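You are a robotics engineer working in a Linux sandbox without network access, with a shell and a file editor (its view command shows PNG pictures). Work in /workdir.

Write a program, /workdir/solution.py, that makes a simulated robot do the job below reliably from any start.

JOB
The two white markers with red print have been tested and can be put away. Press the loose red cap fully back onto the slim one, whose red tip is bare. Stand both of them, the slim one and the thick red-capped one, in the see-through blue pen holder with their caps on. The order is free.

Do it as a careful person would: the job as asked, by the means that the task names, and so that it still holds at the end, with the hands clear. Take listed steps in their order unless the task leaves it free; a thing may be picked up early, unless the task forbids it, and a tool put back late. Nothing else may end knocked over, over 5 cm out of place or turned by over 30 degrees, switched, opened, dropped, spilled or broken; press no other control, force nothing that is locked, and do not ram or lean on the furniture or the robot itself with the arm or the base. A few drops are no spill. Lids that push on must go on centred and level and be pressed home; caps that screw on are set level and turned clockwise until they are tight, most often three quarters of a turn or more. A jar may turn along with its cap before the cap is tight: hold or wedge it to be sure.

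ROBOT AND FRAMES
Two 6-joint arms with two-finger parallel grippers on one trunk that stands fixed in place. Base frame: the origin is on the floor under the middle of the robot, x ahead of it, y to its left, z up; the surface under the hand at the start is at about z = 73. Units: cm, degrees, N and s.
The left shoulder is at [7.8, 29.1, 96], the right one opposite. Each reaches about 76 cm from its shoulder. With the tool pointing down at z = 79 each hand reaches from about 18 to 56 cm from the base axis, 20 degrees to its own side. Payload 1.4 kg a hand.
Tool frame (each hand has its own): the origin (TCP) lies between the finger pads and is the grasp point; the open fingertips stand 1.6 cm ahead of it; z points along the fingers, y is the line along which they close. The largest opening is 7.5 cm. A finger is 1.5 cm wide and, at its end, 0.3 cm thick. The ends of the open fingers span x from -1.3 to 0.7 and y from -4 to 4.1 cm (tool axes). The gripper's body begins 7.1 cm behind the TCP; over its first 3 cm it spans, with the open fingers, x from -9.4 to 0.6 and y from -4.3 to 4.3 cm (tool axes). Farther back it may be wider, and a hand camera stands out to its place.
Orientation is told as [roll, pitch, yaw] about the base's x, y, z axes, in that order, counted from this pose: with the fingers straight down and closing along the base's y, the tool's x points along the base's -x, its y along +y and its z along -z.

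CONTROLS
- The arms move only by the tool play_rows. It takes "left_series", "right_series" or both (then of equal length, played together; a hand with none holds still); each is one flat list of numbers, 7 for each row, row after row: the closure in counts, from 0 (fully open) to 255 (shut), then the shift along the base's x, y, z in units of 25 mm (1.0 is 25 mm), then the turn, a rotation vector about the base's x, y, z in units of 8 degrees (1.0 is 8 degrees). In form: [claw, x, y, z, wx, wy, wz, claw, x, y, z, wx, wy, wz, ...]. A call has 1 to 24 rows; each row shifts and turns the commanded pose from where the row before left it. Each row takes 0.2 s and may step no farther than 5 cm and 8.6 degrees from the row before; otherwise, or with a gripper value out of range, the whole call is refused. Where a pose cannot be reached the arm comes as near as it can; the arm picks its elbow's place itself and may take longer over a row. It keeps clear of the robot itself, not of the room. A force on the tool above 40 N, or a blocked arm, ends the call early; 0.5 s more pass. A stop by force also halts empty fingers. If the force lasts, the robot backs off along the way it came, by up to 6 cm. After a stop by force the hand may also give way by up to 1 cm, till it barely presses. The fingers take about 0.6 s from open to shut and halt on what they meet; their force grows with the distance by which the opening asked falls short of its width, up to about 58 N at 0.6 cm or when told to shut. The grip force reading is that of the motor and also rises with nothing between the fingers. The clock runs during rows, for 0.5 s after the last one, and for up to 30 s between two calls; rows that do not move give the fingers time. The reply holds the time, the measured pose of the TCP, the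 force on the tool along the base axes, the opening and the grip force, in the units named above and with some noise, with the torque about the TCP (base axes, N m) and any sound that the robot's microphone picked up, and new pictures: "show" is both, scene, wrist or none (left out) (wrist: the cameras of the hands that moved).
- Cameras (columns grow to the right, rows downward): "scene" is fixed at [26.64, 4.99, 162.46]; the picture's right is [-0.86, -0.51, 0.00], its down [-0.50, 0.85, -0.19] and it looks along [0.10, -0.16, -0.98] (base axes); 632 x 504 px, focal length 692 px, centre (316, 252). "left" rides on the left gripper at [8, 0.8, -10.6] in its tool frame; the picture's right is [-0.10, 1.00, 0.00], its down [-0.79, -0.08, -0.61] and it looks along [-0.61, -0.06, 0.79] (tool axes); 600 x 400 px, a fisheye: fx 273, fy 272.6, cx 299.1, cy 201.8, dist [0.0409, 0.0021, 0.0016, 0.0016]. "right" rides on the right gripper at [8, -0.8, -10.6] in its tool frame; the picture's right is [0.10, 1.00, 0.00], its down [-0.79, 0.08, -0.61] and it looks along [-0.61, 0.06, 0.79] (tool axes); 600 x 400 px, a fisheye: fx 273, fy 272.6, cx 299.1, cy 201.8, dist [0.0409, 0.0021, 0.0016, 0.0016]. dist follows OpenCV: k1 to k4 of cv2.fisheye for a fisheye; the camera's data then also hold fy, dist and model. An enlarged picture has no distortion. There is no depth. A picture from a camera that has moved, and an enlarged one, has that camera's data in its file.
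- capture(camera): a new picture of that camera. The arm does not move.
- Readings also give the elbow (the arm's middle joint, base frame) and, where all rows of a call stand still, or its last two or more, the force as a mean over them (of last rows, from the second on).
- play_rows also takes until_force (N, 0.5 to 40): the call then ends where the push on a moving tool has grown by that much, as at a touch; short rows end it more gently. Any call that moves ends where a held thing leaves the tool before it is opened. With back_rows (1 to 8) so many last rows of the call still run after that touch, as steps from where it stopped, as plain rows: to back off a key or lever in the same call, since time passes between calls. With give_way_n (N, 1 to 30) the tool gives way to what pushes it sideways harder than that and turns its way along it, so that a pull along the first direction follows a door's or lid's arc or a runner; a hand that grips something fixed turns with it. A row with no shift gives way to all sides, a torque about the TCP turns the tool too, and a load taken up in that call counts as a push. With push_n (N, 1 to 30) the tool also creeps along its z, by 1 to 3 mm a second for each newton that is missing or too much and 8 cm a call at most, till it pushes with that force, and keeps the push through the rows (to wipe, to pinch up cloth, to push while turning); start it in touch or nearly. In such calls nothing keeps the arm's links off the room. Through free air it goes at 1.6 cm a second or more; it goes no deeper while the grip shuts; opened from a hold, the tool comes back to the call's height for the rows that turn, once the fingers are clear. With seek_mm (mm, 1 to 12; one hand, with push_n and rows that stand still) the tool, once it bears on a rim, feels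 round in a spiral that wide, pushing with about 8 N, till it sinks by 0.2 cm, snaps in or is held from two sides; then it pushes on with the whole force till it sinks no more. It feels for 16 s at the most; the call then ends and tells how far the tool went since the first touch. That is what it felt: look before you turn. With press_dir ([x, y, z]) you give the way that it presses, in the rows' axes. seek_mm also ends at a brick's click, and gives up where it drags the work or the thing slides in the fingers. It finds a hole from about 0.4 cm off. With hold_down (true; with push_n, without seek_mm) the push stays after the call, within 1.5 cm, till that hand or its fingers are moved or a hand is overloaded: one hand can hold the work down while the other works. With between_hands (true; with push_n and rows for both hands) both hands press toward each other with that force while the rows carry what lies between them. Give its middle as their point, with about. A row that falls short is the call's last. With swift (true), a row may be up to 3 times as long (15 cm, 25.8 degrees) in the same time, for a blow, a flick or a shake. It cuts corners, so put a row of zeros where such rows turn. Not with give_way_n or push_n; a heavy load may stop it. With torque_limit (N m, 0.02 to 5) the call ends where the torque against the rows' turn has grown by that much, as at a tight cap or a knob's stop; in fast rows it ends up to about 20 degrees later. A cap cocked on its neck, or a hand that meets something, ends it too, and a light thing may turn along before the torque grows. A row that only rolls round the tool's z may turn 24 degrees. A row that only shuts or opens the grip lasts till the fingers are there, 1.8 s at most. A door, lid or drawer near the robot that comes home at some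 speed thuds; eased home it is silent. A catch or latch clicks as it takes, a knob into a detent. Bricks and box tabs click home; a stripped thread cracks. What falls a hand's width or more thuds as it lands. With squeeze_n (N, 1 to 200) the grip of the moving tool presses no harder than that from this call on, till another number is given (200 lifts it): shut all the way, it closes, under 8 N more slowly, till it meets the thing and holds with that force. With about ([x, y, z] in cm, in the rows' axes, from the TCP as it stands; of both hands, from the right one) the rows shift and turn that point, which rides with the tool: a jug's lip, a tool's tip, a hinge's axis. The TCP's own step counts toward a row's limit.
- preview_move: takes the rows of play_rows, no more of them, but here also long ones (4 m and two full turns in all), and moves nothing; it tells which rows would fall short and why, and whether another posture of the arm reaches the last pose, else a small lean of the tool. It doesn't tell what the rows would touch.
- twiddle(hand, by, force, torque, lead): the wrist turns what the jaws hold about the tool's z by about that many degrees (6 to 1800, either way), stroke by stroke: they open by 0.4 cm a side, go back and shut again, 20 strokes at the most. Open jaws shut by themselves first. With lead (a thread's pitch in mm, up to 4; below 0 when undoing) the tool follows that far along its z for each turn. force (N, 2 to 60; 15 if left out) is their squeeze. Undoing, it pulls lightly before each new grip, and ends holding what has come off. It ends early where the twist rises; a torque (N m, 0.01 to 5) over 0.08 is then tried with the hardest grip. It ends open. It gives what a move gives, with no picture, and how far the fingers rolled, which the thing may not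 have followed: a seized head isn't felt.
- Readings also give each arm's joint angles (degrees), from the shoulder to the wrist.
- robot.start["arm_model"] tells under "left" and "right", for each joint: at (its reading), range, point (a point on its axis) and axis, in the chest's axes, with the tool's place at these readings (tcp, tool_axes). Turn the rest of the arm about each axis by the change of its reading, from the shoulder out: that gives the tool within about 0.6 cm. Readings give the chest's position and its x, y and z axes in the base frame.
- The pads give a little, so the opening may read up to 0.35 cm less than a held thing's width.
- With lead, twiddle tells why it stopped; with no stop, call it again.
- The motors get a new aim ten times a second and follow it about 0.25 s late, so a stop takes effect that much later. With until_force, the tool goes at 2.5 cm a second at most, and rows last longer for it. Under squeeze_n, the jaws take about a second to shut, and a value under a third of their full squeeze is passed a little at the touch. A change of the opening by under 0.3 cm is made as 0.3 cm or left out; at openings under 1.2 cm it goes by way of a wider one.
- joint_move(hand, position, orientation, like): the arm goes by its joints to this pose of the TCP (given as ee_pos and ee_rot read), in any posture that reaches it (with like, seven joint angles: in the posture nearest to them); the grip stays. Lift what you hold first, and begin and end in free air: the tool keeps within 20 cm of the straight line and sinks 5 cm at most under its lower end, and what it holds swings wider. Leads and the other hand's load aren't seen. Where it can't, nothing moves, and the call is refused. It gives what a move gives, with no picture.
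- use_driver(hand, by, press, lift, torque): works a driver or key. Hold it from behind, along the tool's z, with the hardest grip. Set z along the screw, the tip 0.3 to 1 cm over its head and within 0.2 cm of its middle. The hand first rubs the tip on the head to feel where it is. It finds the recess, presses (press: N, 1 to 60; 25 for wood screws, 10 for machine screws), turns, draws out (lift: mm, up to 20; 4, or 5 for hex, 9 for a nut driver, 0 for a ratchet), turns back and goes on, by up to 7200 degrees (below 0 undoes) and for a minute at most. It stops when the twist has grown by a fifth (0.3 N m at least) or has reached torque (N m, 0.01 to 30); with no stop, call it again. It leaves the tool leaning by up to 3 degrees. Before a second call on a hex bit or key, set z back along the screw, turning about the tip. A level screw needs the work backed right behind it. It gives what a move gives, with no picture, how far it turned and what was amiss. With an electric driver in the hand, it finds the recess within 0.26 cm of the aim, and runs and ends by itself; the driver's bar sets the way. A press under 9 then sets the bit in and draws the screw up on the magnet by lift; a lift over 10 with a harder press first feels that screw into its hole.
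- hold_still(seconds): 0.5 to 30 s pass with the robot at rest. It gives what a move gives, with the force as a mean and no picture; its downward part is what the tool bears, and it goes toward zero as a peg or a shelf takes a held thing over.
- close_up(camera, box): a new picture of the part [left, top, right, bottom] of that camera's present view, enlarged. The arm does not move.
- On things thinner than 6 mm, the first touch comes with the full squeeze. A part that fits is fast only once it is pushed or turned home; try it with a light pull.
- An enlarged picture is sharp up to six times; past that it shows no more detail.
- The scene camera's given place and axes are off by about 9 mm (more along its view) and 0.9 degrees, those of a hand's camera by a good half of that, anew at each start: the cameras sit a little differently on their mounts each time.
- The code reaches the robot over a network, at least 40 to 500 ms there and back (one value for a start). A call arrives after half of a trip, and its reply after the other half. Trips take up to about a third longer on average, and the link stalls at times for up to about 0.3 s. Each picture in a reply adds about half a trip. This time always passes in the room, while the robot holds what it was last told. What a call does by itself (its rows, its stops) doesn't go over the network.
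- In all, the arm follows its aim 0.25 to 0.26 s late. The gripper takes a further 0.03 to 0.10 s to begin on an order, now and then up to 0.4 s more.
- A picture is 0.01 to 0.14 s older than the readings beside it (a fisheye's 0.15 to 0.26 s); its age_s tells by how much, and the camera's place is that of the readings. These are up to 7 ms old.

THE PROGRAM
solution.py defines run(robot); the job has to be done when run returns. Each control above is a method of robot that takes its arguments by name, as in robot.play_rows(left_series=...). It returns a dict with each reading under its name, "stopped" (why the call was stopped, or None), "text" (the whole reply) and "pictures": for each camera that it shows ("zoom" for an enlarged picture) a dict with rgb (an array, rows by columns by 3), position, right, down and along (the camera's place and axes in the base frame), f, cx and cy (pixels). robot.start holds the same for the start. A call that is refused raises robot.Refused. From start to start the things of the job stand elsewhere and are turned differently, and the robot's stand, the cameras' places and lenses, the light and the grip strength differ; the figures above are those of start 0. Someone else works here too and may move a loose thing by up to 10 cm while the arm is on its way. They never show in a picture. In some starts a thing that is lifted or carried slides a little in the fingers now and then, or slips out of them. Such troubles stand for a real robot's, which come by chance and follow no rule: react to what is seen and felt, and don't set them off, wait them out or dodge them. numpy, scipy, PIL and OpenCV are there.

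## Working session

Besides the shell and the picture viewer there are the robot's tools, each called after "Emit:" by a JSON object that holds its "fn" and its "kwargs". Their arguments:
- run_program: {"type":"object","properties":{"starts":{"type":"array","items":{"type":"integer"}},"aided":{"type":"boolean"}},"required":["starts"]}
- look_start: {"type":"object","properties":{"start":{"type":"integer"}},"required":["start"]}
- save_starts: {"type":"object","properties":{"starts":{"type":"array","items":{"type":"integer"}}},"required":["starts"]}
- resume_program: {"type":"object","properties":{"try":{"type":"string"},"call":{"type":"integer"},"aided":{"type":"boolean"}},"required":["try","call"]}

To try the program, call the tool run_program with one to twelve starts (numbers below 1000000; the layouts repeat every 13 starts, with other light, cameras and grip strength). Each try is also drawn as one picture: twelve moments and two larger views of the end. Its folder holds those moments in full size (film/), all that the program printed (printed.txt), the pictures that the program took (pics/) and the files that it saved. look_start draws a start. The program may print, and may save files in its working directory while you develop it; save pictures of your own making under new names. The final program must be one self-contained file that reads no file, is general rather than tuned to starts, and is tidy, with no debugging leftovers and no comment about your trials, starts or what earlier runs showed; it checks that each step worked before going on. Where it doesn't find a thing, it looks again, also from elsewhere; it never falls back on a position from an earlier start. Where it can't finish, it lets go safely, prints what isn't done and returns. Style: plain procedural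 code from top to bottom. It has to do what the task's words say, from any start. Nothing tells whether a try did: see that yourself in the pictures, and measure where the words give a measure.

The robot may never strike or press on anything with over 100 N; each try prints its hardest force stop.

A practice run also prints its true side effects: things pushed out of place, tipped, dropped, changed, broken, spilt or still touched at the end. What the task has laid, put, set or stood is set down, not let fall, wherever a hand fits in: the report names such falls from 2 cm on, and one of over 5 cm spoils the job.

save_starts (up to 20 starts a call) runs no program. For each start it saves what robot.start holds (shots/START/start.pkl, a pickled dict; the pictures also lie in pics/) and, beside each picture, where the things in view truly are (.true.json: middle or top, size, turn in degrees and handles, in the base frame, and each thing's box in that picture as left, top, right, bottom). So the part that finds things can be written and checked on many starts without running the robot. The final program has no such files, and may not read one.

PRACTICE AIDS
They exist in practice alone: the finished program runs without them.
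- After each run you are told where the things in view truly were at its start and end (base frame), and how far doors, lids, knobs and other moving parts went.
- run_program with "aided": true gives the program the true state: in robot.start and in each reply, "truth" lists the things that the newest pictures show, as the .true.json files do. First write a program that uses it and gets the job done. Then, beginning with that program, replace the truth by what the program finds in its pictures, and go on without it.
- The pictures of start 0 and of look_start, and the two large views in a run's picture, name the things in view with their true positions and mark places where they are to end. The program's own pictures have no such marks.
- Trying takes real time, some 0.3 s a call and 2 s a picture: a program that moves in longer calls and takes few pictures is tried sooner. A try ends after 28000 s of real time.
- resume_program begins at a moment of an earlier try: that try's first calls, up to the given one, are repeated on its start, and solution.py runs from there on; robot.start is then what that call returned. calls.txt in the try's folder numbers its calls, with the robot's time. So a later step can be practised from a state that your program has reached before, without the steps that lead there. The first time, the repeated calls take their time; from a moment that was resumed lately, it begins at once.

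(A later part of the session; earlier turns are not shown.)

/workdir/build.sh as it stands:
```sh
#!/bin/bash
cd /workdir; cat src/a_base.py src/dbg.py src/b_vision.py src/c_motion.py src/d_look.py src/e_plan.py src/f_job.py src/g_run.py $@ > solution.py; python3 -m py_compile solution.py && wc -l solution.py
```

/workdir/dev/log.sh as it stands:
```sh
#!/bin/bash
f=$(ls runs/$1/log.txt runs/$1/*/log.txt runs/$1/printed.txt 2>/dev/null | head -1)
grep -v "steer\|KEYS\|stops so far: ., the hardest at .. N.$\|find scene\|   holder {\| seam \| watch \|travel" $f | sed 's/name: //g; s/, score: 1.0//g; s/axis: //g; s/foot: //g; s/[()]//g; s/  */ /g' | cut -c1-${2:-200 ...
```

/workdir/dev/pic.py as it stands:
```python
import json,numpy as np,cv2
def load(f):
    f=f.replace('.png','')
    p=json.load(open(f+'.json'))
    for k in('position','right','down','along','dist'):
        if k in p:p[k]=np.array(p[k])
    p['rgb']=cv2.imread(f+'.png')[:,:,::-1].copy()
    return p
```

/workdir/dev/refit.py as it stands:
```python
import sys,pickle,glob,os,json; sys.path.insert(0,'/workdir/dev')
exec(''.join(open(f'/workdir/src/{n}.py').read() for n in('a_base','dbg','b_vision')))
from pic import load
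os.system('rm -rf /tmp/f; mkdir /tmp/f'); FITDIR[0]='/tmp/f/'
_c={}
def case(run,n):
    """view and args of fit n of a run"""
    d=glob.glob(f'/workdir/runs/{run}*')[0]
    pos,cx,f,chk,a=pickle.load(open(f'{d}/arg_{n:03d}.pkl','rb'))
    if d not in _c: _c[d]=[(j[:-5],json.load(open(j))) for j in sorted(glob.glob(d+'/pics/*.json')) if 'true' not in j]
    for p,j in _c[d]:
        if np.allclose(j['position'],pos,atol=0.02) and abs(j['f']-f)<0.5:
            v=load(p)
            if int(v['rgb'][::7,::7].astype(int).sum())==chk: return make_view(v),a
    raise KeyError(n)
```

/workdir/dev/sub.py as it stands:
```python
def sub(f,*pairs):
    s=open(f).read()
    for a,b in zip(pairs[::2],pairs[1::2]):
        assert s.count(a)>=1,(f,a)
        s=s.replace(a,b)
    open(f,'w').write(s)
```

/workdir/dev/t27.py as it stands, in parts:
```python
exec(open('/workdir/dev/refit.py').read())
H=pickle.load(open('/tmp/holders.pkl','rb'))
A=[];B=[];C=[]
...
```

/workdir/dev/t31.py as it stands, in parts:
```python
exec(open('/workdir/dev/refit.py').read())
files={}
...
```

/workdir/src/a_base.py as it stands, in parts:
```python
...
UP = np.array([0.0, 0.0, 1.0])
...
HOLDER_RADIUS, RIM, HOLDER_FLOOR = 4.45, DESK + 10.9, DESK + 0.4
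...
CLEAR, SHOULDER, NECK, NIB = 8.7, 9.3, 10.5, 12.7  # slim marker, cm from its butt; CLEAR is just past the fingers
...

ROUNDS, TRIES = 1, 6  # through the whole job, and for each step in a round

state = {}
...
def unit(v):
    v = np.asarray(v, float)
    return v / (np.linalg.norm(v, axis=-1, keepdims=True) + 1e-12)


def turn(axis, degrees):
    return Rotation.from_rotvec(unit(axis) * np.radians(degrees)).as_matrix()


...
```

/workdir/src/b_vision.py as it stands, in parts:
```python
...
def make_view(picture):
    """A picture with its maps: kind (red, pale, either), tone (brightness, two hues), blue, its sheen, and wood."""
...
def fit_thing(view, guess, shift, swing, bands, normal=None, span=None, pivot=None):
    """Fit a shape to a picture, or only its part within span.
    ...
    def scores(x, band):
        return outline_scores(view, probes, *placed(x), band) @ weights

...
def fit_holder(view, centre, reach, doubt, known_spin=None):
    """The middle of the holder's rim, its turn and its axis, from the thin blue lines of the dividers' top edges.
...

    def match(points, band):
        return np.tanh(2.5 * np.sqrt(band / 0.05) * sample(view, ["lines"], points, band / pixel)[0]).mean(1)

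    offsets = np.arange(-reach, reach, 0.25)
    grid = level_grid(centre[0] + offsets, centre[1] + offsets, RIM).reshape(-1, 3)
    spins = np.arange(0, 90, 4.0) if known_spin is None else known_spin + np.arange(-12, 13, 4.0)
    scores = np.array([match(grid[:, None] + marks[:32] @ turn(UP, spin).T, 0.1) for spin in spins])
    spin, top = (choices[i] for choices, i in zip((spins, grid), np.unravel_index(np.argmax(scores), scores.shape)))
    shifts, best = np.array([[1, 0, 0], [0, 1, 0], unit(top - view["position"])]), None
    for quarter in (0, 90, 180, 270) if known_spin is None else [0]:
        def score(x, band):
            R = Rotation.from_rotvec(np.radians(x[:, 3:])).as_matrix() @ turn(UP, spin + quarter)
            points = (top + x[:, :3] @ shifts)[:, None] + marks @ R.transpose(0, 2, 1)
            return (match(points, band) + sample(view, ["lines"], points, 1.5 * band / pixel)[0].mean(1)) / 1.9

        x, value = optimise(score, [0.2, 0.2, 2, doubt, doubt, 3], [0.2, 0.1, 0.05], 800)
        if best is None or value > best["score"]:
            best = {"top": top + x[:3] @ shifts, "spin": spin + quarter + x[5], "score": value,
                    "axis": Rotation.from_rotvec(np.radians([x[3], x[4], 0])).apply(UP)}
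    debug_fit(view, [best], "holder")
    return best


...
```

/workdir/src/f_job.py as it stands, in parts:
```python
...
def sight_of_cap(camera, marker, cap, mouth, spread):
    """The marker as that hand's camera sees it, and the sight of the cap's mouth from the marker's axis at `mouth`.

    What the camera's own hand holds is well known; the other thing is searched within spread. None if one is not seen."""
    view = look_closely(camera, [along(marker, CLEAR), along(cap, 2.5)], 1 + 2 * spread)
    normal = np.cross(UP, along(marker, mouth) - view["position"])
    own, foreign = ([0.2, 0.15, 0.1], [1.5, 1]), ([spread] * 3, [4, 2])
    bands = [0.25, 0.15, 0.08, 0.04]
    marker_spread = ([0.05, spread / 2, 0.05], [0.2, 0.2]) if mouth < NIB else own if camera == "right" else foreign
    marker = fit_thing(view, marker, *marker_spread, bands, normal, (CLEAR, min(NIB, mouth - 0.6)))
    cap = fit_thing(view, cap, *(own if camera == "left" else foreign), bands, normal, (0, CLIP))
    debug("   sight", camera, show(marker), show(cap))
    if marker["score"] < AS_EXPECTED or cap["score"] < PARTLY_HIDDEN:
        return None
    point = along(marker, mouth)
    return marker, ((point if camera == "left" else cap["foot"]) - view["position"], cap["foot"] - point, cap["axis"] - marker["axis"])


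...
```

```bash
cd /workdir && grep -v "steer\|stops so far" runs/023_start302/log.txt | awk -F'[|\\]]' '$2>=216 && $2<=225' | cut -c1-300; echo; dev/log.sh 023_start307 200 | grep -v "stops so far\|TRUTH" | awk -F'[|\\]]' '$2>=135 && $2<=335'
```

```text
[311|217]    seam 0.97 body 0.44
[311|217]    watch {top: ([49.82, -5.93, 85.86]), spin: (51.48), score: 0.80, axis: ([-0.02,  0.01,  1.  ])} slim mid [50.4  -7.87 99.84] axis [-0.01 -0.08  1.  ] score 0.97 own slim mid [50.6  -7.29 98.18] axis [ 0.01 -0.03  1.  ] score 0.69
[311|217] TRUTH thick [50.3, -2.2, 80.0] y-130 t0; slim [50.3, -6.7, 97.6] y-52 t1; holder [50.2, -4.5, 78.4] y12 t0
[311|217] travel left [46.65  4.8  98.  ] rows 9 spare 2.91
[315|219]    seam 0.98 body 0.51
[315|219]    watch {top: ([50.95, -5.49, 85.27]), spin: (50.33), score: 0.70, axis: ([-0.06,  0.02,  1.  ])} slim mid [50.33 -8.25 99.36] axis [-0.03 -0.04  1.  ] score 0.98 own slim mid [50.59 -7.31 98.18] axis [ 0.01 -0.03  1.  ] score 0.69
[315|219] TRUTH thick [50.3, -2.2, 80.0] y-130 t0; slim [50.3, -6.8, 97.6] y-52 t1; holder [50.2, -4.5, 78.4] y12 t0
[315|219]    offset [-0.44  1.29  7.71] resid [ 0.01  0.06  0.   -0.06] tilts [ 4.44 -0.41] lean [ 1.29 -4.07 -0.  ]
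[319|222]    seam 0.93 body 0.7
[319|222]    watch {top: ([ 54.87, -11.42,  79.74]), spin: (51.58), score: 0.56, axis: ([-0.02, -0.01,  1.  ])} slim mid [ 51.46 -11.03  92.43] axis [-0.04  0.    1.  ] score 0.93 own slim mid [50.77 -8.15 91.88] axis [-0.01  0.04  1.  ] score 0.69
[319|222] TRUTH thick [50.3, -2.2, 80.0] y-130 t0; slim [50.6, -7.9, 91.4] y-51 t5; holder [50.2, -4.5, 78.4] y12 t0
[322|223] travel left [25. 30. 95.] rows 10 spare 5.0
[325|224] FAILED store_marker (slim,)
[325|224] travel right [ 31. -24.  88.] rows 13 spare 0.3

[217|144] stand 0.13
[221|146] grip left {cap, [0.62, 0.36, 3.29], [-0.37, 0. , -0.93], score: 0.76} -> {cap, [0.58, 0.43, 3.22], [-0.37, 0. , -0.93], score: 0.95} gap 1.29
[221|147] nib for left bare mid [32.21 -1.29 78.89] axis [0. 0. 1.] score 0.90 for right bare mid [33.07 0.09 79.51] axis [-0. -0.02 1. ] score 0.59
[224|149] sight right bare mid [33.04 0.12 79.55] axis [ 0. -0.02 1. ] score 0.77 cap mid [32.53 -0.52 89.83] axis [-0.05 -0.02 1. ] score 0.81
[224|150] sight left bare mid [32.07 -1.4 78.84] axis [0.02 0.02 1. ] score 0.89 cap mid [32.11 -1.29 89.47] axis [ 0. -0. 1.] score 0.95
[224|150] offset [-0.46 -0.29 -0.46] resid [-0. 0. -0. -0.] tilts [-2.98 -0.51] lean [-2.33 -2.45 0. ]
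[224|150] thread halt 0 mouth 14.45 miss [-0.46 -0.3 -0.01] 0.55 lean 3.37 way [ 0. -0.02 1. ]
[230|154] sight right bare mid [33.04 0.13 79.59] axis [ 0. -0.02 1. ] score 0.70 cap mid [33.24 -0.35 88.97] axis [ 0. -0.03 1. ] score 0.71
[230|155] sight left bare mid [31.89 -1.5 78.86] axis [0.03 0.02 1. ] score 0.88 cap mid [32.76 -1.09 88.68] axis [0.04 0.05 1. ] score 0.97
[230|155] offset [ 0.14 -0.2 -0.09] resid [-0. 0.01 -0. -0.01] tilts [-0.08 0.67] lean [-0.24 0.66 0. ]
[230|155] thread halt 0 mouth 13.58 miss [ 0.14 -0.2 -0.01] 0.25 lean 0.7 way [ 0.02 -0.01 1. ]
[236|160] sight right bare mid [33.06 0.13 79.59] axis [ 0. -0.02 1. ] score 0.58 cap mid [33.04 -0.04 87.49] axis [ 0.01 -0.02 1. ] score 0.52
[236|161] sight left bare mid [31.86 -1.46 78.86] axis [0.03 0.02 1. ] score 0.78 cap mid [32.5 -0.82 87.18] axis [0.05 0.03 1. ] score 0.98
[236|161] offset [-0.08 0.08 -0.05] resid [-0. 0.01 -0. -0.01] tilts [ 0.23 -0.25] lean [ 0.26 -0.11 0. ]
[236|161] thread halt 1 mouth 12.06 miss [-0.08 0.08 0. ] 0.11 lean 0.29 way [0.02 0.01 1. ]
[242|166] sight right bare mid [33.07 0.13 79.59] axis [ 0. -0.02 1. ] score 0.54 cap mid [33.03 -0.03 86. ] axis [ 0. -0.02 1. ] score 0.39
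[242|167] sight left bare mid [31.89 -1.5 78.86] axis [0.03 0.02 1. ] score 0.74 cap mid [32.5 -0.92 85.81] axis [0.04 0.03 1. ] score 0.95
[242|167] offset [-0.08 0.02 -0.02] resid [-0. 0.01 -0. -0.01] tilts [-0.09 -0.14] lean [-0.04 -0.2 0. ]
[242|167] thread halt 2 mouth 10.63 miss [-0.08 0.02 0. ] 0.09 lean 0.21 way [0.02 0.01 1. ]
[246|170] sight right bare mid [33.34 0.26 79.67] axis [ 0. -0.02 1. ] score 0.20 cap mid [33.1 -0.07 85.36] axis [-0. -0.02 1. ] score 0.40
[246|171] sight left bare mid [31.88 -1.5 78.86] axis [0.03 0.02 1. ] score 0.79 cap mid [32.57 -0.99 85.18] axis [0.04 0.04 1. ] score 0.96
[254|173] FAILED cap_marker 
[259|176] SURVEY [ 54.22 -10.26 83.9 ] []
[259|176] capping 0.59, [29., 4., 73.], [0.9 , 0.44, 0. ], [ 0.64, -0.77, 0. ]
[264|178] grip right {bare, [-7.82, -0.23, 3.65], [ 0.94, 0. , -0.33], score: 0.59} -> {bare, [-7.8 , -0.27, 3.63], [ 0.94, 0.01, -0.33], score: 0.60} gap 1.15
[278|189] stand 0.21
[283|191] grip left {cap, [0.58, 0.43, 3.22], [-0.37, 0. , -0.93], score: 0.95} -> {cap, [0.59, 0.39, 3.23], [-0.37, 0. , -0.93], score: 0.95} gap 1.29
[283|192] nib for left bare mid [28.29 2.78 78.92] axis [0.01 0.01 1. ] score 0.91 for right bare mid [29.02 4.12 79.59] axis [ 0. -0.01 1. ] score 0.60
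[285|194] sight right bare mid [29.01 4.17 79.59] axis [ 0.01 -0.02 1. ] score 0.77 cap mid [28.76 3.74 90.08] axis [-0.04 -0.02 1. ] score 0.86
[285|195] sight left bare mid [28.15 2.7 78.86] axis [0.02 0.03 1. ] score 0.89 cap mid [28.39 2.81 89.67] axis [-0. 0. 1.] score 0.94
[285|195] offset [-0.17 -0.31 -0.15] resid [-0. 0. -0. -0.] tilts [-2.55 -0.12] lean [-2.01 -1.71 0. ]
[285|195] thread halt 0 mouth 14.75 miss [-0.17 -0.32 -0. ] 0.36 lean 2.64 way [ 0.01 -0.02 1. ]
[291|199] sight right bare mid [29. 4.2 79.59] axis [ 0.01 -0.02 1. ] score 0.76 cap mid [29.14 3.8 89.23] axis [ 0. -0.02 1. ] score 0.80
[291|200] sight left bare mid [28.04 2.61 78.97] axis [0.02 0.03 1. ] score 0.88 cap mid [28.67 3.02 88.89] axis [0.03 0.04 1. ] score 0.95
[291|200] offset [ 0.05 -0.14 -0.14] resid [-0. 0. -0. -0.] tilts [-0.41 0.19] lean [-0.41 -0.08 0. ]
[291|200] thread halt 0 mouth 13.81 miss [ 0.05 -0.14 -0. ] 0.15 lean 0.41 way [ 0.03 -0.01 1. ]
[298|205] sight right bare mid [29.01 4.2 79.59] axis [ 0.01 -0.02 1. ] score 0.57 cap mid [28.83 4.02 87.61] axis [ 0.02 -0.02 1. ] score 0.66
[298|206] sight left bare mid [28.03 2.63 78.97] axis [0.02 0.03 1. ] score 0.80 cap mid [28.48 3.24 87.17] axis [0.05 0.03 1. ] score 0.97
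[298|206] offset [-0.27 -0.01 -0.16] resid [ 0.01 -0.03 0.01 0.03] tilts [ 0.4 -0.5] lean [ 0.52 -0.22 0. ]
[298|206] thread halt 1 mouth 12.07 miss [-0.27 -0.01 0. ] 0.27 lean 0.56 way [-0.01 -0.04 1. ]
[302|209] sight right bare mid [29. 4.2 79.59] axis [ 0.01 -0.02 1. ] score 0.60 cap mid [29.13 4.09 87.71] axis [ 0.01 -0.03 1. ] score 0.65
[302|210] sight left bare mid [28. 2.66 78.97] axis [0.02 0.03 1. ] score 0.82 cap mid [28.7 3.25 87.44] axis [0.04 0.04 1. ] score 0.97
[302|210] offset [0.07 0.02 0.06] resid [ 0. -0.01 0. 0.01] tilts [0.07 0.05] lean [ 0.04 0.09 -0. ]
[302|210] thread halt 1 mouth 12.31 miss [ 0.07 0.02 -0. ] 0.07 lean 0.1 way [-0.02 -0.04 1. ]
[308|215] sight right bare mid [29.02 4.21 79.59] axis [ 0.01 -0.02 1. ] score 0.54 cap mid [29.01 4.18 86.08] axis [ 0.01 -0.02 1. ] score 0.46
[308|216] sight left bare mid [27.99 2.68 78.97] axis [0.02 0.03 1. ] score 0.79 cap mid [28.54 3.32 85.82] axis [0.04 0.03 1. ] score 0.96
[308|216] offset [-0.07 0.12 0.02] resid [ 0. -0. 0. 0.] tilts [-0.04 -0.26] lean [ 0.06 -0.27 0. ]
[308|216] thread halt 2 mouth 10.66 miss [-0.07 0.12 0. ] 0.14 lean 0.28 way [ 0.01 -0. 1. ]
[313|220] sight right bare mid [29. 4.2 79.59] axis [ 0.01 -0.02 1. ] score 0.51 cap mid [29.13 4.01 86.26] axis [ 0.01 -0.02 1. ] score 0.48
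[313|221] sight left bare mid [28.02 2.64 78.97] axis [0.02 0.03 1. ] score 0.77 cap mid [28.61 3.15 86.02] axis [0.03 0.04 1. ] score 0.96
[313|221] offset [ 0.04 0.01 -0.02] resid [-0. 0.01 -0. -0.01] tilts [-0.18 0.22] lean [-0.22 0.1 0. ]
[313|221] thread halt 2 mouth 10.85 miss [ 0.04 0.01 -0. ] 0.04 lean 0.24 way [ 0.01 -0.01 1. ]
[318|225] sight right bare mid [29.24 4.3 79.59] axis [ 0.01 -0.02 1. ] score 0.21 cap mid [29.18 4.01 85.31] axis [ 0.01 -0.02 1. ] score 0.50
[318|226] sight left bare mid [28.01 2.65 78.97] axis [0.02 0.03 1. ] score 0.85 cap mid [28.67 3.09 85.1 ] axis [0.03 0.04 1. ] score 0.96
[328|228] FAILED cap_marker 
[332|231] SURVEY [ 54.22 -10.26 83.9 ] []
[332|231] capping 0.65, [31., 2., 73.], [0.9 , 0.44, 0. ], [ 0.77, -0.64, 0. ]
[338|233] grip right {bare, [-7.8 , -0.27, 3.63], [ 0.94, 0.01, -0.33], score: 0.60} -> {bare, [-7.82, -0.29, 3.67], [ 0.94, 0.01, -0.33], score: 0.60} gap 1.15
[352|244] stand 0.28
[356|246] grip left {cap, [0.59, 0.39, 3.23], [-0.37, 0. , -0.93], score: 0.95} -> {cap, [0.56, 0.41, 3.17], [-0.37, 0. , -0.93], score: 0.96} gap 1.29
[356|247] nib for left bare mid [30.5 0.68 79. ] axis [0.01 0.01 1. ] score 0.90 for right bare mid [31.16 2.12 79.63] axis [ 0. -0.02 1. ] score 0.60
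[359|249] sight right bare mid [31.15 2.15 79.58] axis [ 0. -0.02 1. ] score 0.77 cap mid [30.94 1.74 90.09] axis [-0.05 -0.01 1. ] score 0.86
[359|250] sight left bare mid [30.36 0.55 78.96] axis [0.02 0.02 1. ] score 0.87 cap mid [30.57 0.76 89.69] axis [-0.01 0.01 1. ] score 0.95
[359|250] offset [-0.11 -0.2 -0.19] resid [ 0. -0. 0. 0.] tilts [-2.48 0.42] lean [-2. -1.59 0. ]
[359|250] thread halt 0 mouth 14.71 miss [-0.11 -0.21 -0. ] 0.23 lean 2.55 way [ 0. -0.02 1. ]
[364|254] sight right bare mid [31.15 2.16 79.62] axis [-0. -0.02 1. ] score 0.77 cap mid [31.18 1.82 88.91] axis [-0. -0.02 1. ] score 0.75
[364|255] sight left bare mid [30.3 0.46 79.04] axis [0.02 0.02 1. ] score 0.88 cap mid [30.75 0.95 88.6 ] axis [0.02 0.04 1. ] score 0.97
[364|255] offset [ 0.01 -0.07 -0.15] resid [-0. 0. -0. -0.] tilts [-0.25 0.38] lean [-0.34 0.19 0. ]
[364|255] thread halt 0 mouth 13.46 miss [ 0.01 -0.07 -0. ] 0.07 lean 0.39 way [ 0. -0.01 1. ]
[371|260] sight right bare mid [31.17 2.16 79.62] axis [ 0. -0.02 1. ] score 0.60 cap mid [31.03 2.06 87.5 ] axis [ 0. -0.02 1. ] score 0.54
[371|261] sight left bare mid [30.29 0.47 79.04] axis [0.02 0.02 1. ] score 0.83 cap mid [30.69 1.13 87.22] axis [0.03 0.03 1. ] score 0.98
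[371|261] offset [-0.14 0.05 -0.05] resid [ 0. -0.01 0. 0.01] tilts [ 0.05 -0.3 ] lean [ 0.16 -0.27 0. ]
[371|261] thread halt 1 mouth 12.04 miss [-0.14 0.05 0. ] 0.15 lean 0.31 way [-0.02 -0.03 1. ]
[376|265] sight right bare mid [31.18 2.16 79.62] axis [ 0. -0.02 1. ] score 0.53 cap mid [31.04 2.13 86.2 ] axis [ 0.01 -0.02 1. ] score 0.42
[376|266] sight left bare mid [30.26 0.49 79.04] axis [0.02 0.02 1. ] score 0.81 cap mid [30.67 1.18 85.95] axis [0.04 0.04 1. ] score 0.96
[376|266] offset [-0.14 0.07 -0.05] resid [ 0. -0.01 0. 0.01] tilts [ 0.51 -0.34] lean [ 0.52 0.06 -0. ]
[376|266] thread halt 2 mouth 10.74 miss [-0.14 0.07 0. ] 0.16 lean 0.52 way [ 0.01 -0.03 1. ]
[381|270] sight right bare mid [31.17 2.16 79.62] axis [ 0. -0.02 1. ] score 0.54 cap mid [31.13 2.11 86.28] axis [ 0. -0.02 1. ] score 0.42
[381|271] sight left bare mid [30.29 0.47 79.04] axis [0.02 0.02 1. ] score 0.82 cap mid [30.78 1.13 86.03] axis [0.04 0.04 1. ] score 0.95
[381|271] offset [-0.04 0.06 0.02] resid [ 0. -0.01 0. 0.01] tilts [ 0.21 -0.31] lean [ 0.28 -0.15 0. ]
[381|271] thread halt 2 mouth 10.83 miss [-0.04 0.07 0. ] 0.08 lean 0.31 way [ 0.01 -0.03 1. ]
[386|275] sight right bare mid [31.41 2.33 79.68] axis [ 0. -0.02 1. ] score 0.22 cap mid [31.29 2.03 85.34] axis [-0. -0.02 1. ] score 0.41
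[386|276] sight left bare mid [30.27 0.49 79.04] axis [0.02 0.02 1. ] score 0.88 cap mid [30.85 1.01 85.08] axis [0.04 0.04 1. ] score 0.96
[395|278] FAILED cap_marker 
[399|281] SURVEY [ 54.22 -10.26 83.9 ] []
[399|281] capping 0.60, [31., 4., 73.], [0.9 , 0.44, 0. ], [ 0.77, -0.64, 0. ]
[405|283] grip right {bare, [-7.82, -0.29, 3.67], [ 0.94, 0.01, -0.33], score: 0.60} -> {bare, [-7.85, -0.3 , 3.67], [ 0.95, 0.01, -0.32], score: 0.61} gap 1.15
[418|294] stand 0.22
[422|296] grip left {cap, [0.56, 0.41, 3.17], [-0.37, 0. , -0.93], score: 0.96} -> {cap, [0.58, 0.44, 3.21], [-0.37, 0. , -0.93], score: 0.95} gap 1.26
[422|297] nib for left bare mid [30.45 2.65 78.96] axis [0.01 0.01 1. ] score 0.91 for right bare mid [31.05 4.03 79.58] axis [-0. -0.01 1. ] score 0.61
[425|299] sight right bare mid [31.08 4.07 79.53] axis [-0. -0.02 1. ] score 0.77 cap mid [30.85 3.6 89.91] axis [-0.04 -0.01 1. ] score 0.84
[425|300] sight left bare mid [30.28 2.51 78.95] axis [0.02 0.02 1. ] score 0.89 cap mid [30.46 2.56 89.58] axis [-0.01 0.01 1. ] score 0.95
[425|300] offset [-0.1 -0.34 -0.28] resid [-0. 0. -0. -0.] tilts [-2.04 0.59] lean [-1.75 -1.06 -0. ]
[425|300] thread halt 0 mouth 14.63 miss [-0.1 -0.35 -0.01] 0.36 lean 2.04 way [-0. -0.02 1. ]
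[431|304] sight right bare mid [31.07 4.11 79.54] axis [ 0. -0.02 1. ] score 0.77 cap mid [30.97 3.82 88.98] axis [-0.01 -0.02 1. ] score 0.75
[431|305] sight left bare mid [30.21 2.46 78.82] axis [0.03 0.03 1. ] score 0.88 cap mid [30.65 2.97 88.63] axis [0.02 0.03 1. ] score 0.96
[431|305] offset [-0.08 -0.1 -0.04] resid [-0. 0. -0. -0.] tilts [-0.58 0.2 ] lean [-0.51 -0.27 0. ]
[431|305] thread halt 0 mouth 13.68 miss [-0.08 -0.1 -0. ] 0.13 lean 0.57 way [-0.03 -0.06 1. ]
[437|310] sight right bare mid [31.07 4.11 79.54] axis [ 0. -0.02 1. ] score 0.57 cap mid [31.22 3.92 87.54] axis [ 0.01 -0.02 1. ] score 0.53
[437|311] sight left bare mid [30.21 2.46 78.82] axis [0.03 0.03 1. ] score 0.75 cap mid [30.73 3.08 87.11] axis [0.04 0.03 1. ] score 0.98
[437|311] offset [0.07 0.11 0. ] resid [-0.01 0.02 -0.01 -0.02] tilts [ 0.37 -0.28] lean [0.39 0.01 0. ]
[437|311] thread halt 1 mouth 12.17 miss [0.07 0.11 0. ] 0.13 lean 0.39 way [0.02 0.02 1. ]
[442|315] sight right bare mid [31.07 4.11 79.54] axis [ 0. -0.02 1. ] score 0.50 cap mid [31.03 4. 86.18] axis [-0.01 -0.03 1. ] score 0.43
[442|316] sight left bare mid [30.22 2.46 78.82] axis [0.03 0.03 1. ] score 0.74 cap mid [30.57 3.02 85.85] axis [0.03 0.03 1. ] score 0.95
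[442|316] offset [-0.05 0.09 -0. ] resid [-0.01 0.02 -0.01 -0.02] tilts [-0.8 -0.15] lean [-0.53 -0.82 -0. ]
[442|316] thread halt 2 mouth 10.89 miss [-0.05 0.09 0. ] 0.1 lean 0.97 way [0.02 0.02 1. ]
[445|318] sight right bare mid [31.08 4.11 79.54] axis [ 0. -0.02 1. ] score 0.50 cap mid [31.06 3.92 86.07] axis [-0.01 -0.02 1. ] score 0.42
[445|319] sight left bare mid [30.24 2.44 78.82] axis [0.03 0.03 1. ] score 0.76 cap mid [30.66 2.94 85.76] axis [0.03 0.03 1. ] score 0.95
[445|319] offset [-0.02 -0.01 -0.02] resid [-0.01 0.02 -0.01 -0.02] tilts [-0.65 0.01] lean [-0.49 -0.52 0. ]
[445|319] thread halt 2 mouth 10.77 miss [-0.02 -0.01 -0. ] 0.02 lean 0.71 way [0.02 0.02 1. ]
[449|322] sight right bare mid [31.07 4.11 79.54] axis [ 0. -0.02 1. ] score 0.49 cap mid [30.97 3.94 85.26] axis [-0.01 -0.02 1. ] score 0.42
[449|323] sight left bare mid [30.23 2.45 78.82] axis [0.03 0.03 1. ] score 0.78 cap mid [30.64 3.03 84.97] axis [0.03 0.04 1. ] score 0.96
[449|323] offset [-0.1 -0.01 -0.06] resid [-0. 0.01 -0. -0.01] tilts [-0.54 0.08] lean [-0.43 -0.36 -0. ]
[449|323] thread halt 3 mouth 9.92 miss [-0.1 -0.01 -0. ] 0.11 lean 0.56 way [-0.02 -0.01 1. ]
[458|329] press 7 [ 0.04 0.09 -0.07] F [1.7, -0.4, 9.9] R [31.68 3.29 81.82]
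[459|330] TEXT [heard: snap]
[459|330] press 14 [ 0.01 0.15 -0.26] F [-0.6, 0.2, 15.4] R [31.69 3.3 81.81]
[461|331] press 21 [ 0.04 0.22 -0.39] F [-0.6, 0.9, 23.1] R [31.69 3.3 81.8 ]
[467|335] seat cap mid [31.1 4. 84.6] axis [ 0. -0.02 1. ] score 0.84 9.27
```

```bash
cd /workdir && ls runs/023_start307/ | grep fit_ | sed -n '45,70p' | tr '\n' ' '; cat dev/mont.py
```

```text
fit_045_cap.jpg fit_046_bare.jpg fit_047_cap.jpg fit_048_bare.jpg fit_049_cap.jpg fit_050_bare.jpg fit_051_cap.jpg fit_052_bare.jpg fit_053_cap.jpg fit_054_bare.jpg fit_055_cap.jpg fit_056_bare.jpg fit_057_cap.jpg fit_058_bare.jpg fit_059_cap.jpg fit_060_bare.jpg fit_061_cap.jpg fit_062_holder.jpg fit_063_bare.jpg fit_064_cap.jpg fit_065_bare.jpg fit_066_bare.jpg fit_067_cap.jpg fit_068_bare.jpg fit_069_cap.jpg fit_070_bare.jpg import sys
from PIL import Image, ImageDraw
out=sys.argv[1]; cols=int(sys.argv[2]); w=int(sys.argv[3]); fs=sys.argv[4:]
ims=[Image.open(f).convert('RGB') for f in fs]
ims=[i.resize((w,int(i.height*w/i.width)),Image.LANCZOS) for i in ims]
h=max(i.height for i in ims)
rows=(len(ims)+cols-1)//cols
W=Image.new('RGB',(w*cols,h*rows))
for k,(i,f) in enumerate(zip(ims,fs)):
    ImageDraw.Draw(i).text((3,3),'/'.join(f.split('/')[-3:]),fill=(0,255,0))
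    W.paste(i,(w*(k%cols),h*(k//cols)))
W.save(out)
```

```bash
cd /workdir && d=runs/023_start307; python3 dev/mont.py /tmp/m.png 3 560 $d/fit_050_bare.jpg $d/fit_054_bare.jpg $d/fit_058_bare.jpg $d/fit_055_cap.jpg $d/fit_059_cap.jpg $d/fit_060_bare.jpg
```

```text
(no output)
```

View /tmp/m.png

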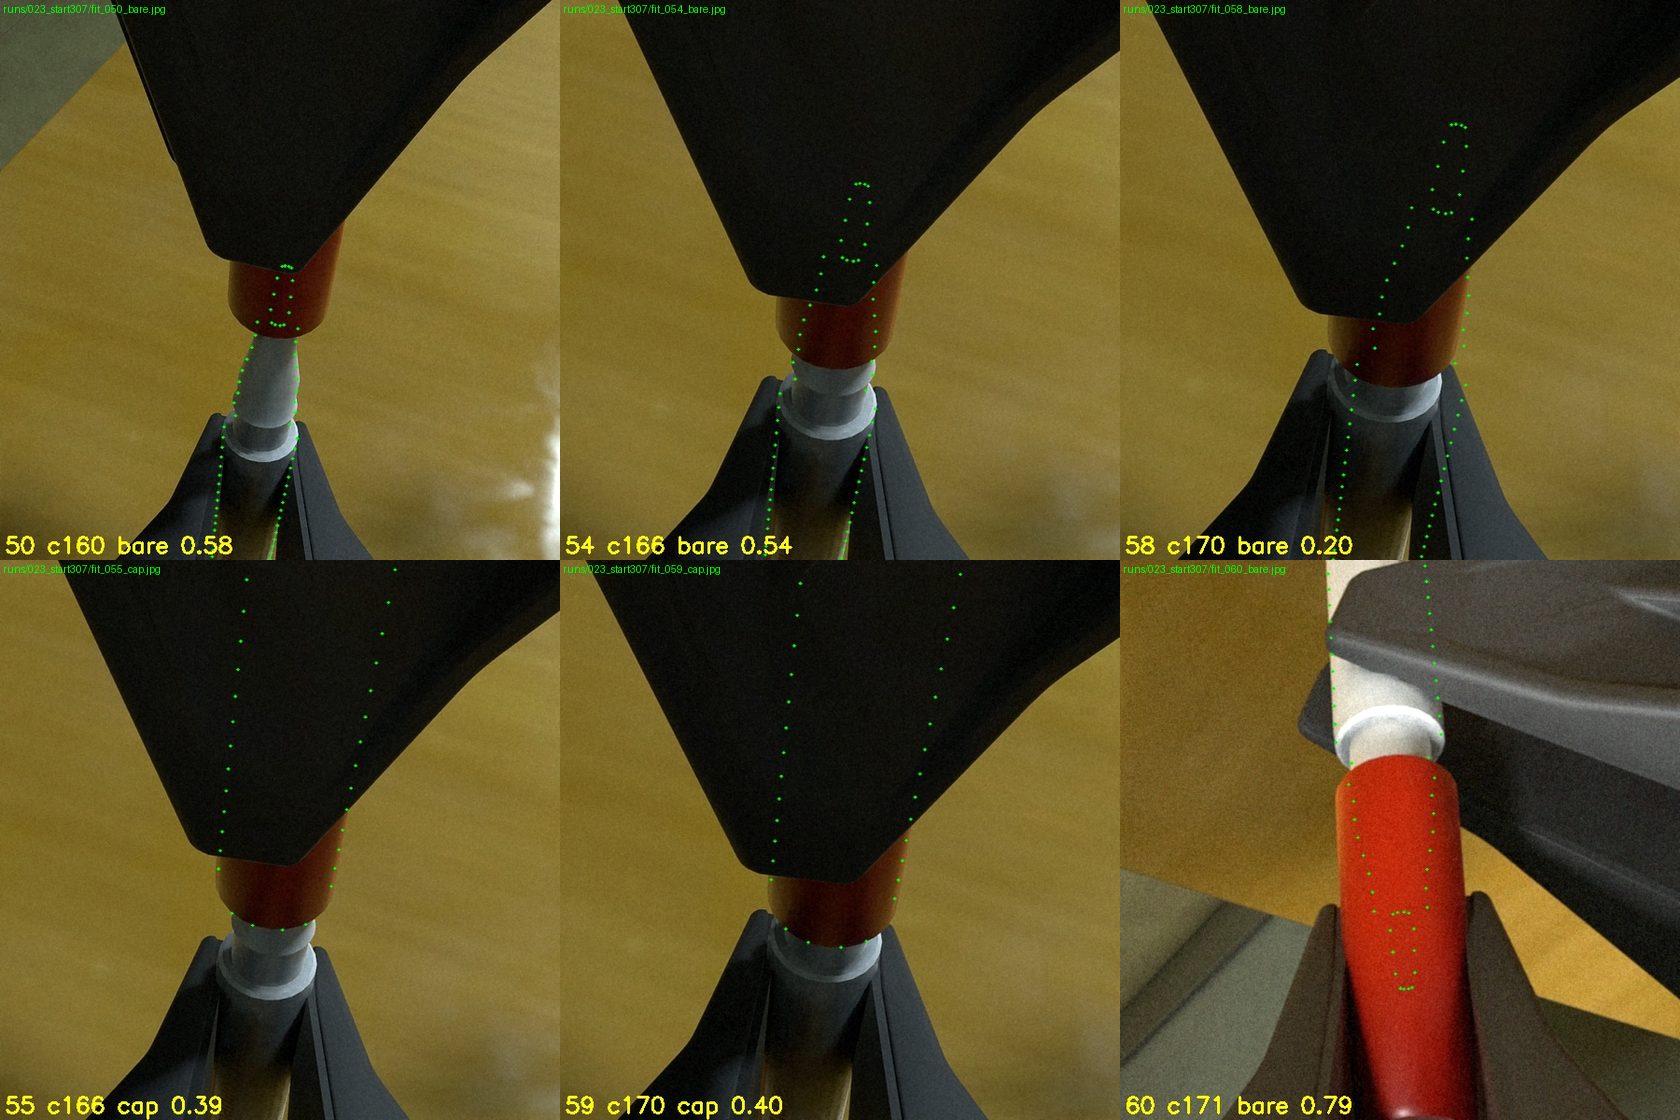

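```bash
cd /workdir && d=runs/023_start302; python3 - <<'E'
import glob,cv2
for f in sorted(glob.glob('/workdir/runs/023_start302/fit_*holder.jpg')): print(f.split('/')[-1],end=' ')
E
ls $d | grep -c fit_
```

```text
fit_001_holder.jpg fit_009_holder.jpg fit_012_holder.jpg fit_015_holder.jpg fit_019_holder.jpg fit_024_holder.jpg fit_030_holder.jpg fit_067_holder.jpg fit_073_holder.jpg fit_076_holder.jpg fit_079_holder.jpg fit_082_holder.jpg fit_084_holder.jpg fit_087_holder.jpg fit_090_holder.jpg fit_094_holder.jpg 100
```

```bash
cd /workdir && d=runs/023_start302; python3 dev/mont.py /tmp/m.png 3 560 $d/fit_073_holder.jpg $d/fit_076_holder.jpg $d/fit_079_holder.jpg $d/fit_084_holder.jpg $d/fit_087_holder.jpg $d/fit_090_holder.jpg
```

```text
(no output)
```

View /tmp/m.png

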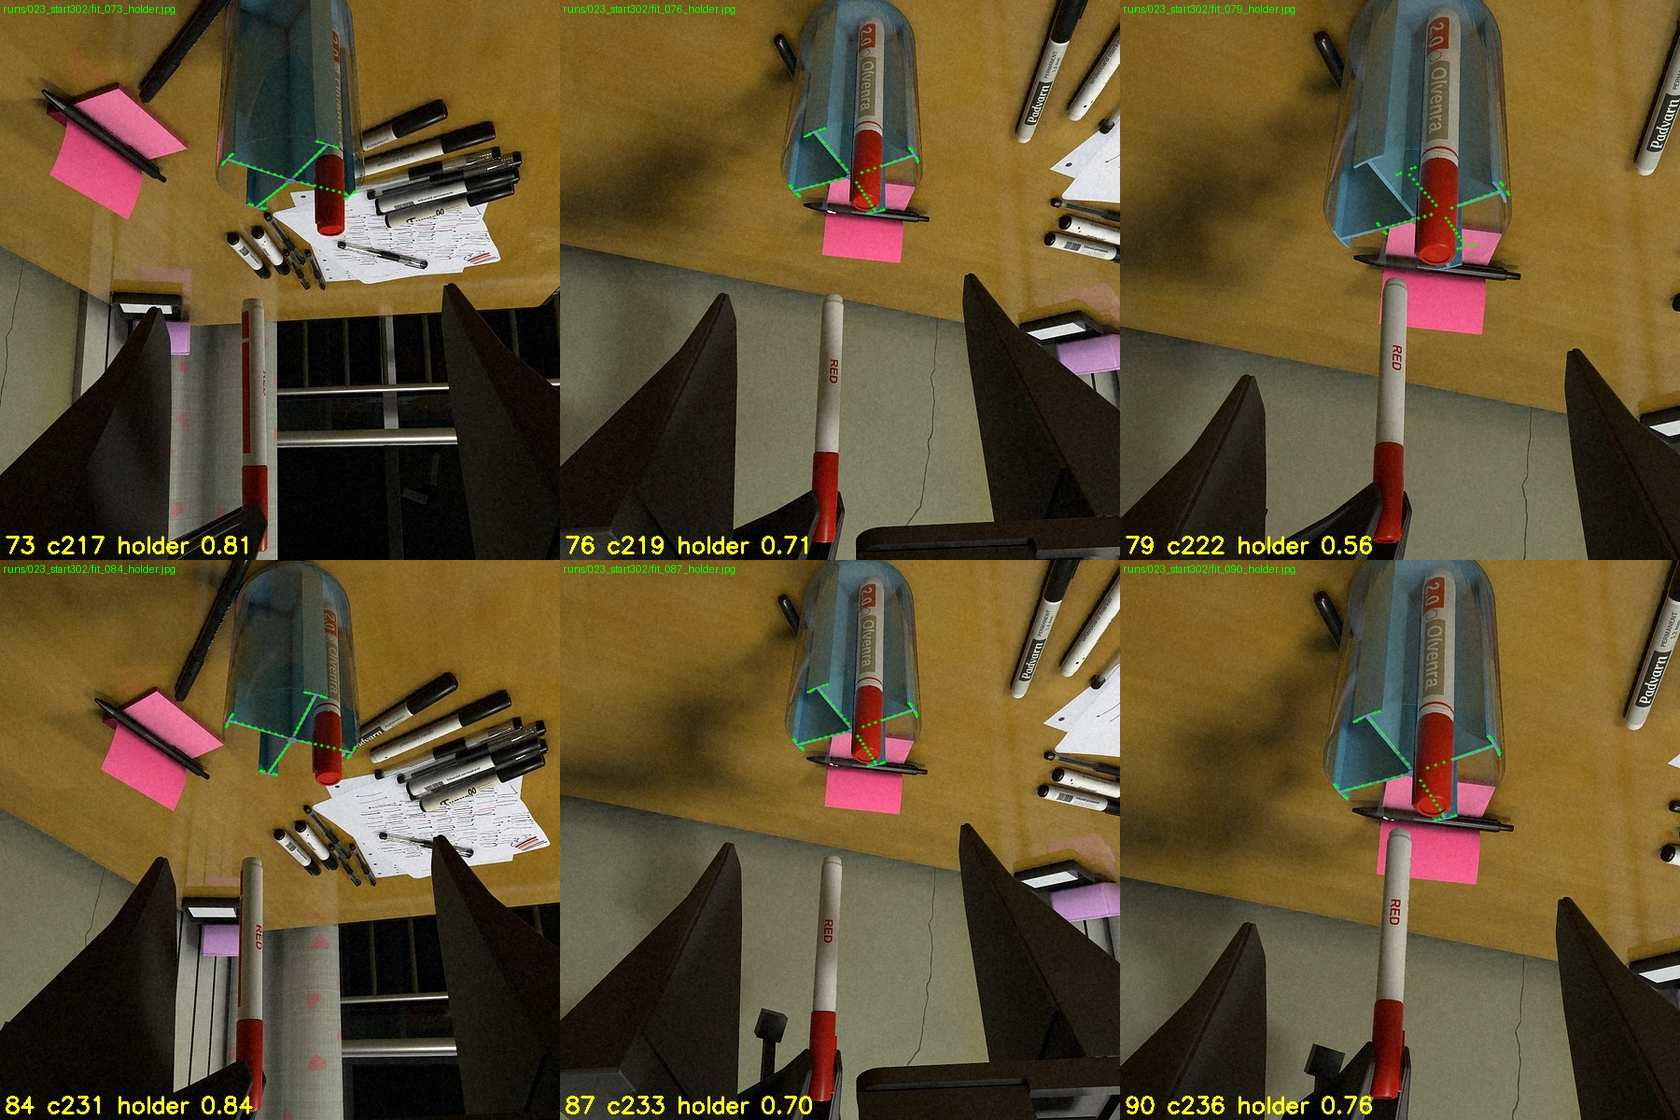

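```bash
cd /workdir && python3 - <<'E'
exec(open('dev/sub.py').read())
sub('src/f_job.py','''    marker = fit_thing(view, marker, *marker_spread, bands, normal, (CLEAR, min(NIB, mouth - 0.6)))
''','''    if camera == "left" or mouth > NECK:  # lower down, the cap and the fingers hide the marker from the right camera
        marker = fit_thing(view, marker, *marker_spread, bands, normal, (CLEAR, min(NIB, mouth - 0.6)))
''')
E
grep -h "watch {" runs/02[123]_*/log.txt | sed 's/.*score: \([0-9.]*\), axis.*/\1/' | sort -n | awk '{a[NR]=$1} END{print NR; for(i=1;i<=15;i++) printf "%s ",a[i]; print a[int(NR/2)]}'; grep -H "watch {" runs/02[123]_*/log.txt | grep "score: 0.[1-6]" | cut -c1-150
```

```text
158
0.01 0.01 0.10 0.17 0.18 0.22 0.33 0.40 0.44 0.44 0.45 0.48 0.50 0.51 0.53 0.84
runs/021_start200/log.txt:[37|29]    watch {top: ([59.5 , -8.06, 83.99]), spin: (124.62), score: 0.48, axis: ([-0.03,  0.  ,  1.  ])} thick mid [61.2 
runs/021_start200/log.txt:[38|31]    watch {top: ([59.47, -8.  , 84.05]), spin: (124.42), score: 0.51, axis: ([-0.03,  0.01,  1.  ])} thick mid [60.36
runs/021_start200/log.txt:[224|178]    watch {top: ([61.27, -8.45, 83.6 ]), spin: (127.99), score: 0.66, axis: ([-0.  , -0.02,  1.  ])} slim mid [ 59.
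runs/021_start200/log.txt:[226|180]    watch {top: ([61.36, -7.82, 84.02]), spin: (127.80), score: 0.61, axis: ([-0.01,  0.01,  1.  ])} slim mid [60.7
runs/021_start200/log.txt:[230|183]    watch {top: ([61.41, -7.89, 83.96]), spin: (127.73), score: 0.61, axis: ([-0.01,  0.01,  1.  ])} slim mid [ 60.
runs/021_start200/log.txt:[240|193]    watch {top: ([61.36, -7.82, 84.01]), spin: (127.62), score: 0.61, axis: ([-0.  ,  0.01,  1.  ])} slim mid [60.6
runs/021_start200/log.txt:[243|195]    watch {top: ([61.2 , -8.36, 83.69]), spin: (127.88), score: 0.57, axis: ([-0.  , -0.02,  1.  ])} slim mid [60.0
runs/021_start200/log.txt:[247|199]    watch {top: ([61.41, -8.51, 83.66]), spin: (126.30), score: 0.53, axis: ([-0.01, -0.  ,  1.  ])} slim mid [ 60.
runs/021_start202/log.txt:[242|202]    watch {top: ([55.06, -0.12, 83.78]), spin: (124.82), score: 0.64, axis: ([ 0.02, -0.03,  1.  ])} slim mid [56. 
runs/021_start202/log.txt:[247|206]    watch {top: ([55.  , -0.03, 83.79]), spin: (125.15), score: 0.60, axis: ([ 0.02, -0.03,  1.  ])} slim mid [56.6
runs/021_start203/log.txt:[365|244]    watch {top: ([52.94, -9.85, 84.86]), spin: (17.73), score: 0.63, axis: ([0.01, 0.02, 1.  ])} slim mid [ 50.26 -
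runs/021_start203/log.txt:[370|247]    watch {top: ([52.94, -9.74, 84.91]), spin: (17.65), score: 0.67, axis: ([0.02, 0.02, 1.  ])} slim mid [ 51.75 -
runs/021_start205/log.txt:[36|30]    watch {top: ([53.5 , -8.42, 84.3 ]), spin: (334.43), score: 0.54, axis: ([0.05, 0.02, 1.  ])} thick mid [53.24 -6
runs/021_start205/log.txt:[39|33]    watch {top: ([53.52, -8.46, 84.41]), spin: (334.61), score: 0.44, axis: ([0.05, 0.02, 1.  ])} thick mid [53.12 -6
runs/021_start205/log.txt:[219|184]    watch {top: ([53.76, -8.18, 84.42]), spin: (335.28), score: 0.57, axis: ([0.03, 0.02, 1.  ])} slim mid [51.05 -
runs/021_start205/log.txt:[224|188]    watch {top: ([53.76, -8.19, 84.51]), spin: (335.13), score: 0.50, axis: ([0.04, 0.02, 1.  ])} slim mid [51.69 -
runs/021_start206/log.txt:[256|171]    watch {top: ([ 49.25, -11.16,  83.81]), spin: (52.46), score: 0.67, axis: ([0.08, 0.02, 1.  ])} slim mid [ 49.8
runs/021_start206/log.txt:[261|174]    watch {top: ([ 49.23, -11.18,  83.83]), spin: (52.16), score: 0.68, axis: ([0.08, 0.02, 1.  ])} slim mid [ 49.7
runs/021_start208/log.txt:[36|28]    watch {top: ([55.71, -9.9 , 85.  ]), spin: (251.58), score: 0.18, axis: ([-0.15, -0.  ,  0.99])} thick mid [54.54
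runs/021_start208/log.txt:[57|41]    watch {top: ([55.7 , -7.57, 85.42]), spin: (245.52), score: 0.33, axis: ([-0.07,  0.06,  1.  ])} thick mid [57.82
runs/021_start208/log.txt:[81|57]    watch {top: ([55.73, -7.82, 85.66]), spin: (244.93), score: 0.40, axis: ([-0.07,  0.06,  1.  ])} thick mid [54.6 
runs/021_start208/log.txt:[85|60]    watch {top: ([ 55.78, -12.57,  83.56]), spin: (253.49), score: 0.10, axis: ([ 0.01, -0.02,  1.  ])} thick mid [54
runs/021_start208/log.txt:[106|73]    watch {top: ([ 56.11, -10.59,  84.36]), spin: (245.76), score: 0.17, axis: ([0.  , 0.08, 1.  ])} thick mid [54.9
runs/021_start208/log.txt:[310|222]    watch {top: ([55.81, -8.18, 85.6 ]), spin: (245.09), score: 0.44, axis: ([-0.06,  0.06,  1.  ])} slim mid [57.8
runs/021_start208/log.txt:[313|225]    watch {top: ([55.81, -8.18, 85.59]), spin: (244.92), score: 0.45, axis: ([-0.05,  0.06,  1.  ])} slim mid [57.2
runs/021_start210/log.txt:[261|178]    watch {top: ([48.46, -2.77, 82.9 ]), spin: (89.16), score: 0.62, axis: ([ 0.03, -0.01,  1.  ])} slim mid [47.23
runs/021_start210/log.txt:[266|182]    watch {top: ([48.45, -2.74, 82.92]), spin: (89.07), score: 0.62, axis: ([ 0.03, -0.01,  1.  ])} slim mid [46.71
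runs/021_start211/log.txt:[281|196]    watch {top: ([49.93, -7.06, 82.51]), spin: (49.34), score: 0.22, axis: ([ 0.05, -0.05,  1.  ])} slim mid [49.27
runs/021_start211/log.txt:[302|207]    watch {top: ([51.23, -6.55, 84.52]), spin: (50.55), score: 0.69, axis: ([-0.05,  0.01,  1.  ])} slim mid [48.85
runs/023_start302/log.txt:[319|222]    watch {top: ([ 54.87, -11.42,  79.74]), spin: (51.58), score: 0.56, axis: ([-0.02, -0.01,  1.  ])} slim mid [ 5
```

```bash
cd /workdir && cat > dev/t33.py <<'E'
exec(open('/workdir/dev/refit.py').read())
import time
state['reply']={'time':0}
debug_fit=lambda *a:None
C=[]
for d in sorted(glob.glob('/workdir/runs/02[123]_*')):
    run=d.split('/')[-1]
    for f in sorted(glob.glob(d+'/fit_*holder.jpg')):
        n=int(f.split('fit_')[1][:3])
        try:
            a=pickle.load(open(f'{d}/arg_{n:03d}.pkl','rb'))[4]
            if a[-1] is None: continue
            v,a=case(run,n)
        except Exception as e: print(run,n,repr(e)); continue
        C.append((run,n,{k:v[k] for k in v if k not in('kind','tone','blue','sheen','wood','blurred','level')},a))
pickle.dump(C,open('/tmp/holders.pkl','wb')); print(len(C))
E
python3 dev/t33.py
cat > dev/t34.py <<'E'
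exec(open('/workdir/dev/refit.py').read())
import time
state['reply']={'time':0}
debug_fit=lambda *a:None
C=pickle.load(open('/tmp/holders.pkl','rb'))
out=[];t=time.time()
for run,n,v,a in C:
    h=fit_holder(make_view(v),a[0],7,a[2],a[3]); out.append(h)
    if h['score']<0.68 or abs(h['top'][2]-RIM)>2.2: print(run,n,h['top'],round(h['score'],2),h['axis'],round(h['spin']-a[3],1))
print(np.percentile([h['score'] for h in out],[0,5,25,50]),(time.time()-t)/len(C))
E
python3 dev/t34.py
```

```text
158
021_start207 9 [ 59.98 -12.57  86.15] 0.96 [-0.03  0.06  1.  ] 1.8
021_start208 38 [55.68 -7.69 85.7 ] 0.67 [-0.07  0.06  1.  ] -1.9
021_start211 81 [51.32 -6.42 84.74] 0.68 [-0.05  0.    1.  ] -2.2
023_start302 79 [ 54.87 -11.42  79.74] 0.56 [-0.02 -0.01  1.  ] -0.4
023_start307 176 [ 60.34 -14.31  81.32] 0.77 [0.04 0.02 1.  ] 0.8
023_start307 179 [ 60.21 -14.26  81.39] 0.78 [0.04 0.03 1.  ] 1.3
[0.56 0.71 0.84 0.89] 0.06444413450699818
```

```bash
cd /workdir && python3 - <<'E'
exec(open('dev/sub.py').read())
sub('src/b_vision.py','''    spin, top = (choices[i] for choices, i in zip((spins, grid), np.unravel_index(np.argmax(scores), scores.shape)))
    shifts, best = np.array([[1, 0, 0], [0, 1, 0], unit(top - view["position"])]), None
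    for quarter in (0, 90, 180, 270) if known_spin is None else [0]:
        def score(x, band):
            R = Rotation.from_rotvec(np.radians(x[:, 3:])).as_matrix() @ turn(UP, spin + quarter)
''','''    starts, best = [], None
    for _ in range(3):
        i, j = np.unravel_index(np.argmax(scores), scores.shape)
        starts += [(grid[j], spins[i] + quarter) for quarter in ((0, 90, 180, 270) if known_spin is None else [0])]
        scores[:, np.linalg.norm(grid - grid[j], axis=1) < 0.7] = 0
    for top, spin in starts:
        shifts = np.array([[1, 0, 0], [0, 1, 0], unit(top - view["position"])])

        def score(x, band):
            R = Rotation.from_rotvec(np.radians(x[:, 3:])).as_matrix() @ turn(UP, spin)
''','''"spin": spin + quarter + x[5]''','''"spin": spin + x[5]''')
E
python3 dev/t34.py
```

```text
021_start207 9 [ 59.98 -12.57  86.15] 0.96 [-0.03  0.06  1.  ] 1.8
021_start208 38 [55.68 -7.69 85.7 ] 0.67 [-0.07  0.06  1.  ] -1.9
021_start211 81 [51.32 -6.42 84.74] 0.68 [-0.05  0.    1.  ] -2.2
023_start307 176 [ 60.34 -14.31  81.32] 0.77 [0.04 0.02 1.  ] 0.8
023_start307 179 [ 60.21 -14.26  81.39] 0.78 [0.04 0.03 1.  ] 1.3
[0.67 0.72 0.84 0.89] 0.09537255613109734
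```

```bash
cd /workdir && sed -i 's/ROUNDS, TRIES = 1, 6/ROUNDS, TRIES = 2, 6/' src/a_base.py && ./build.sh
```

```text
1648 solution.py
```

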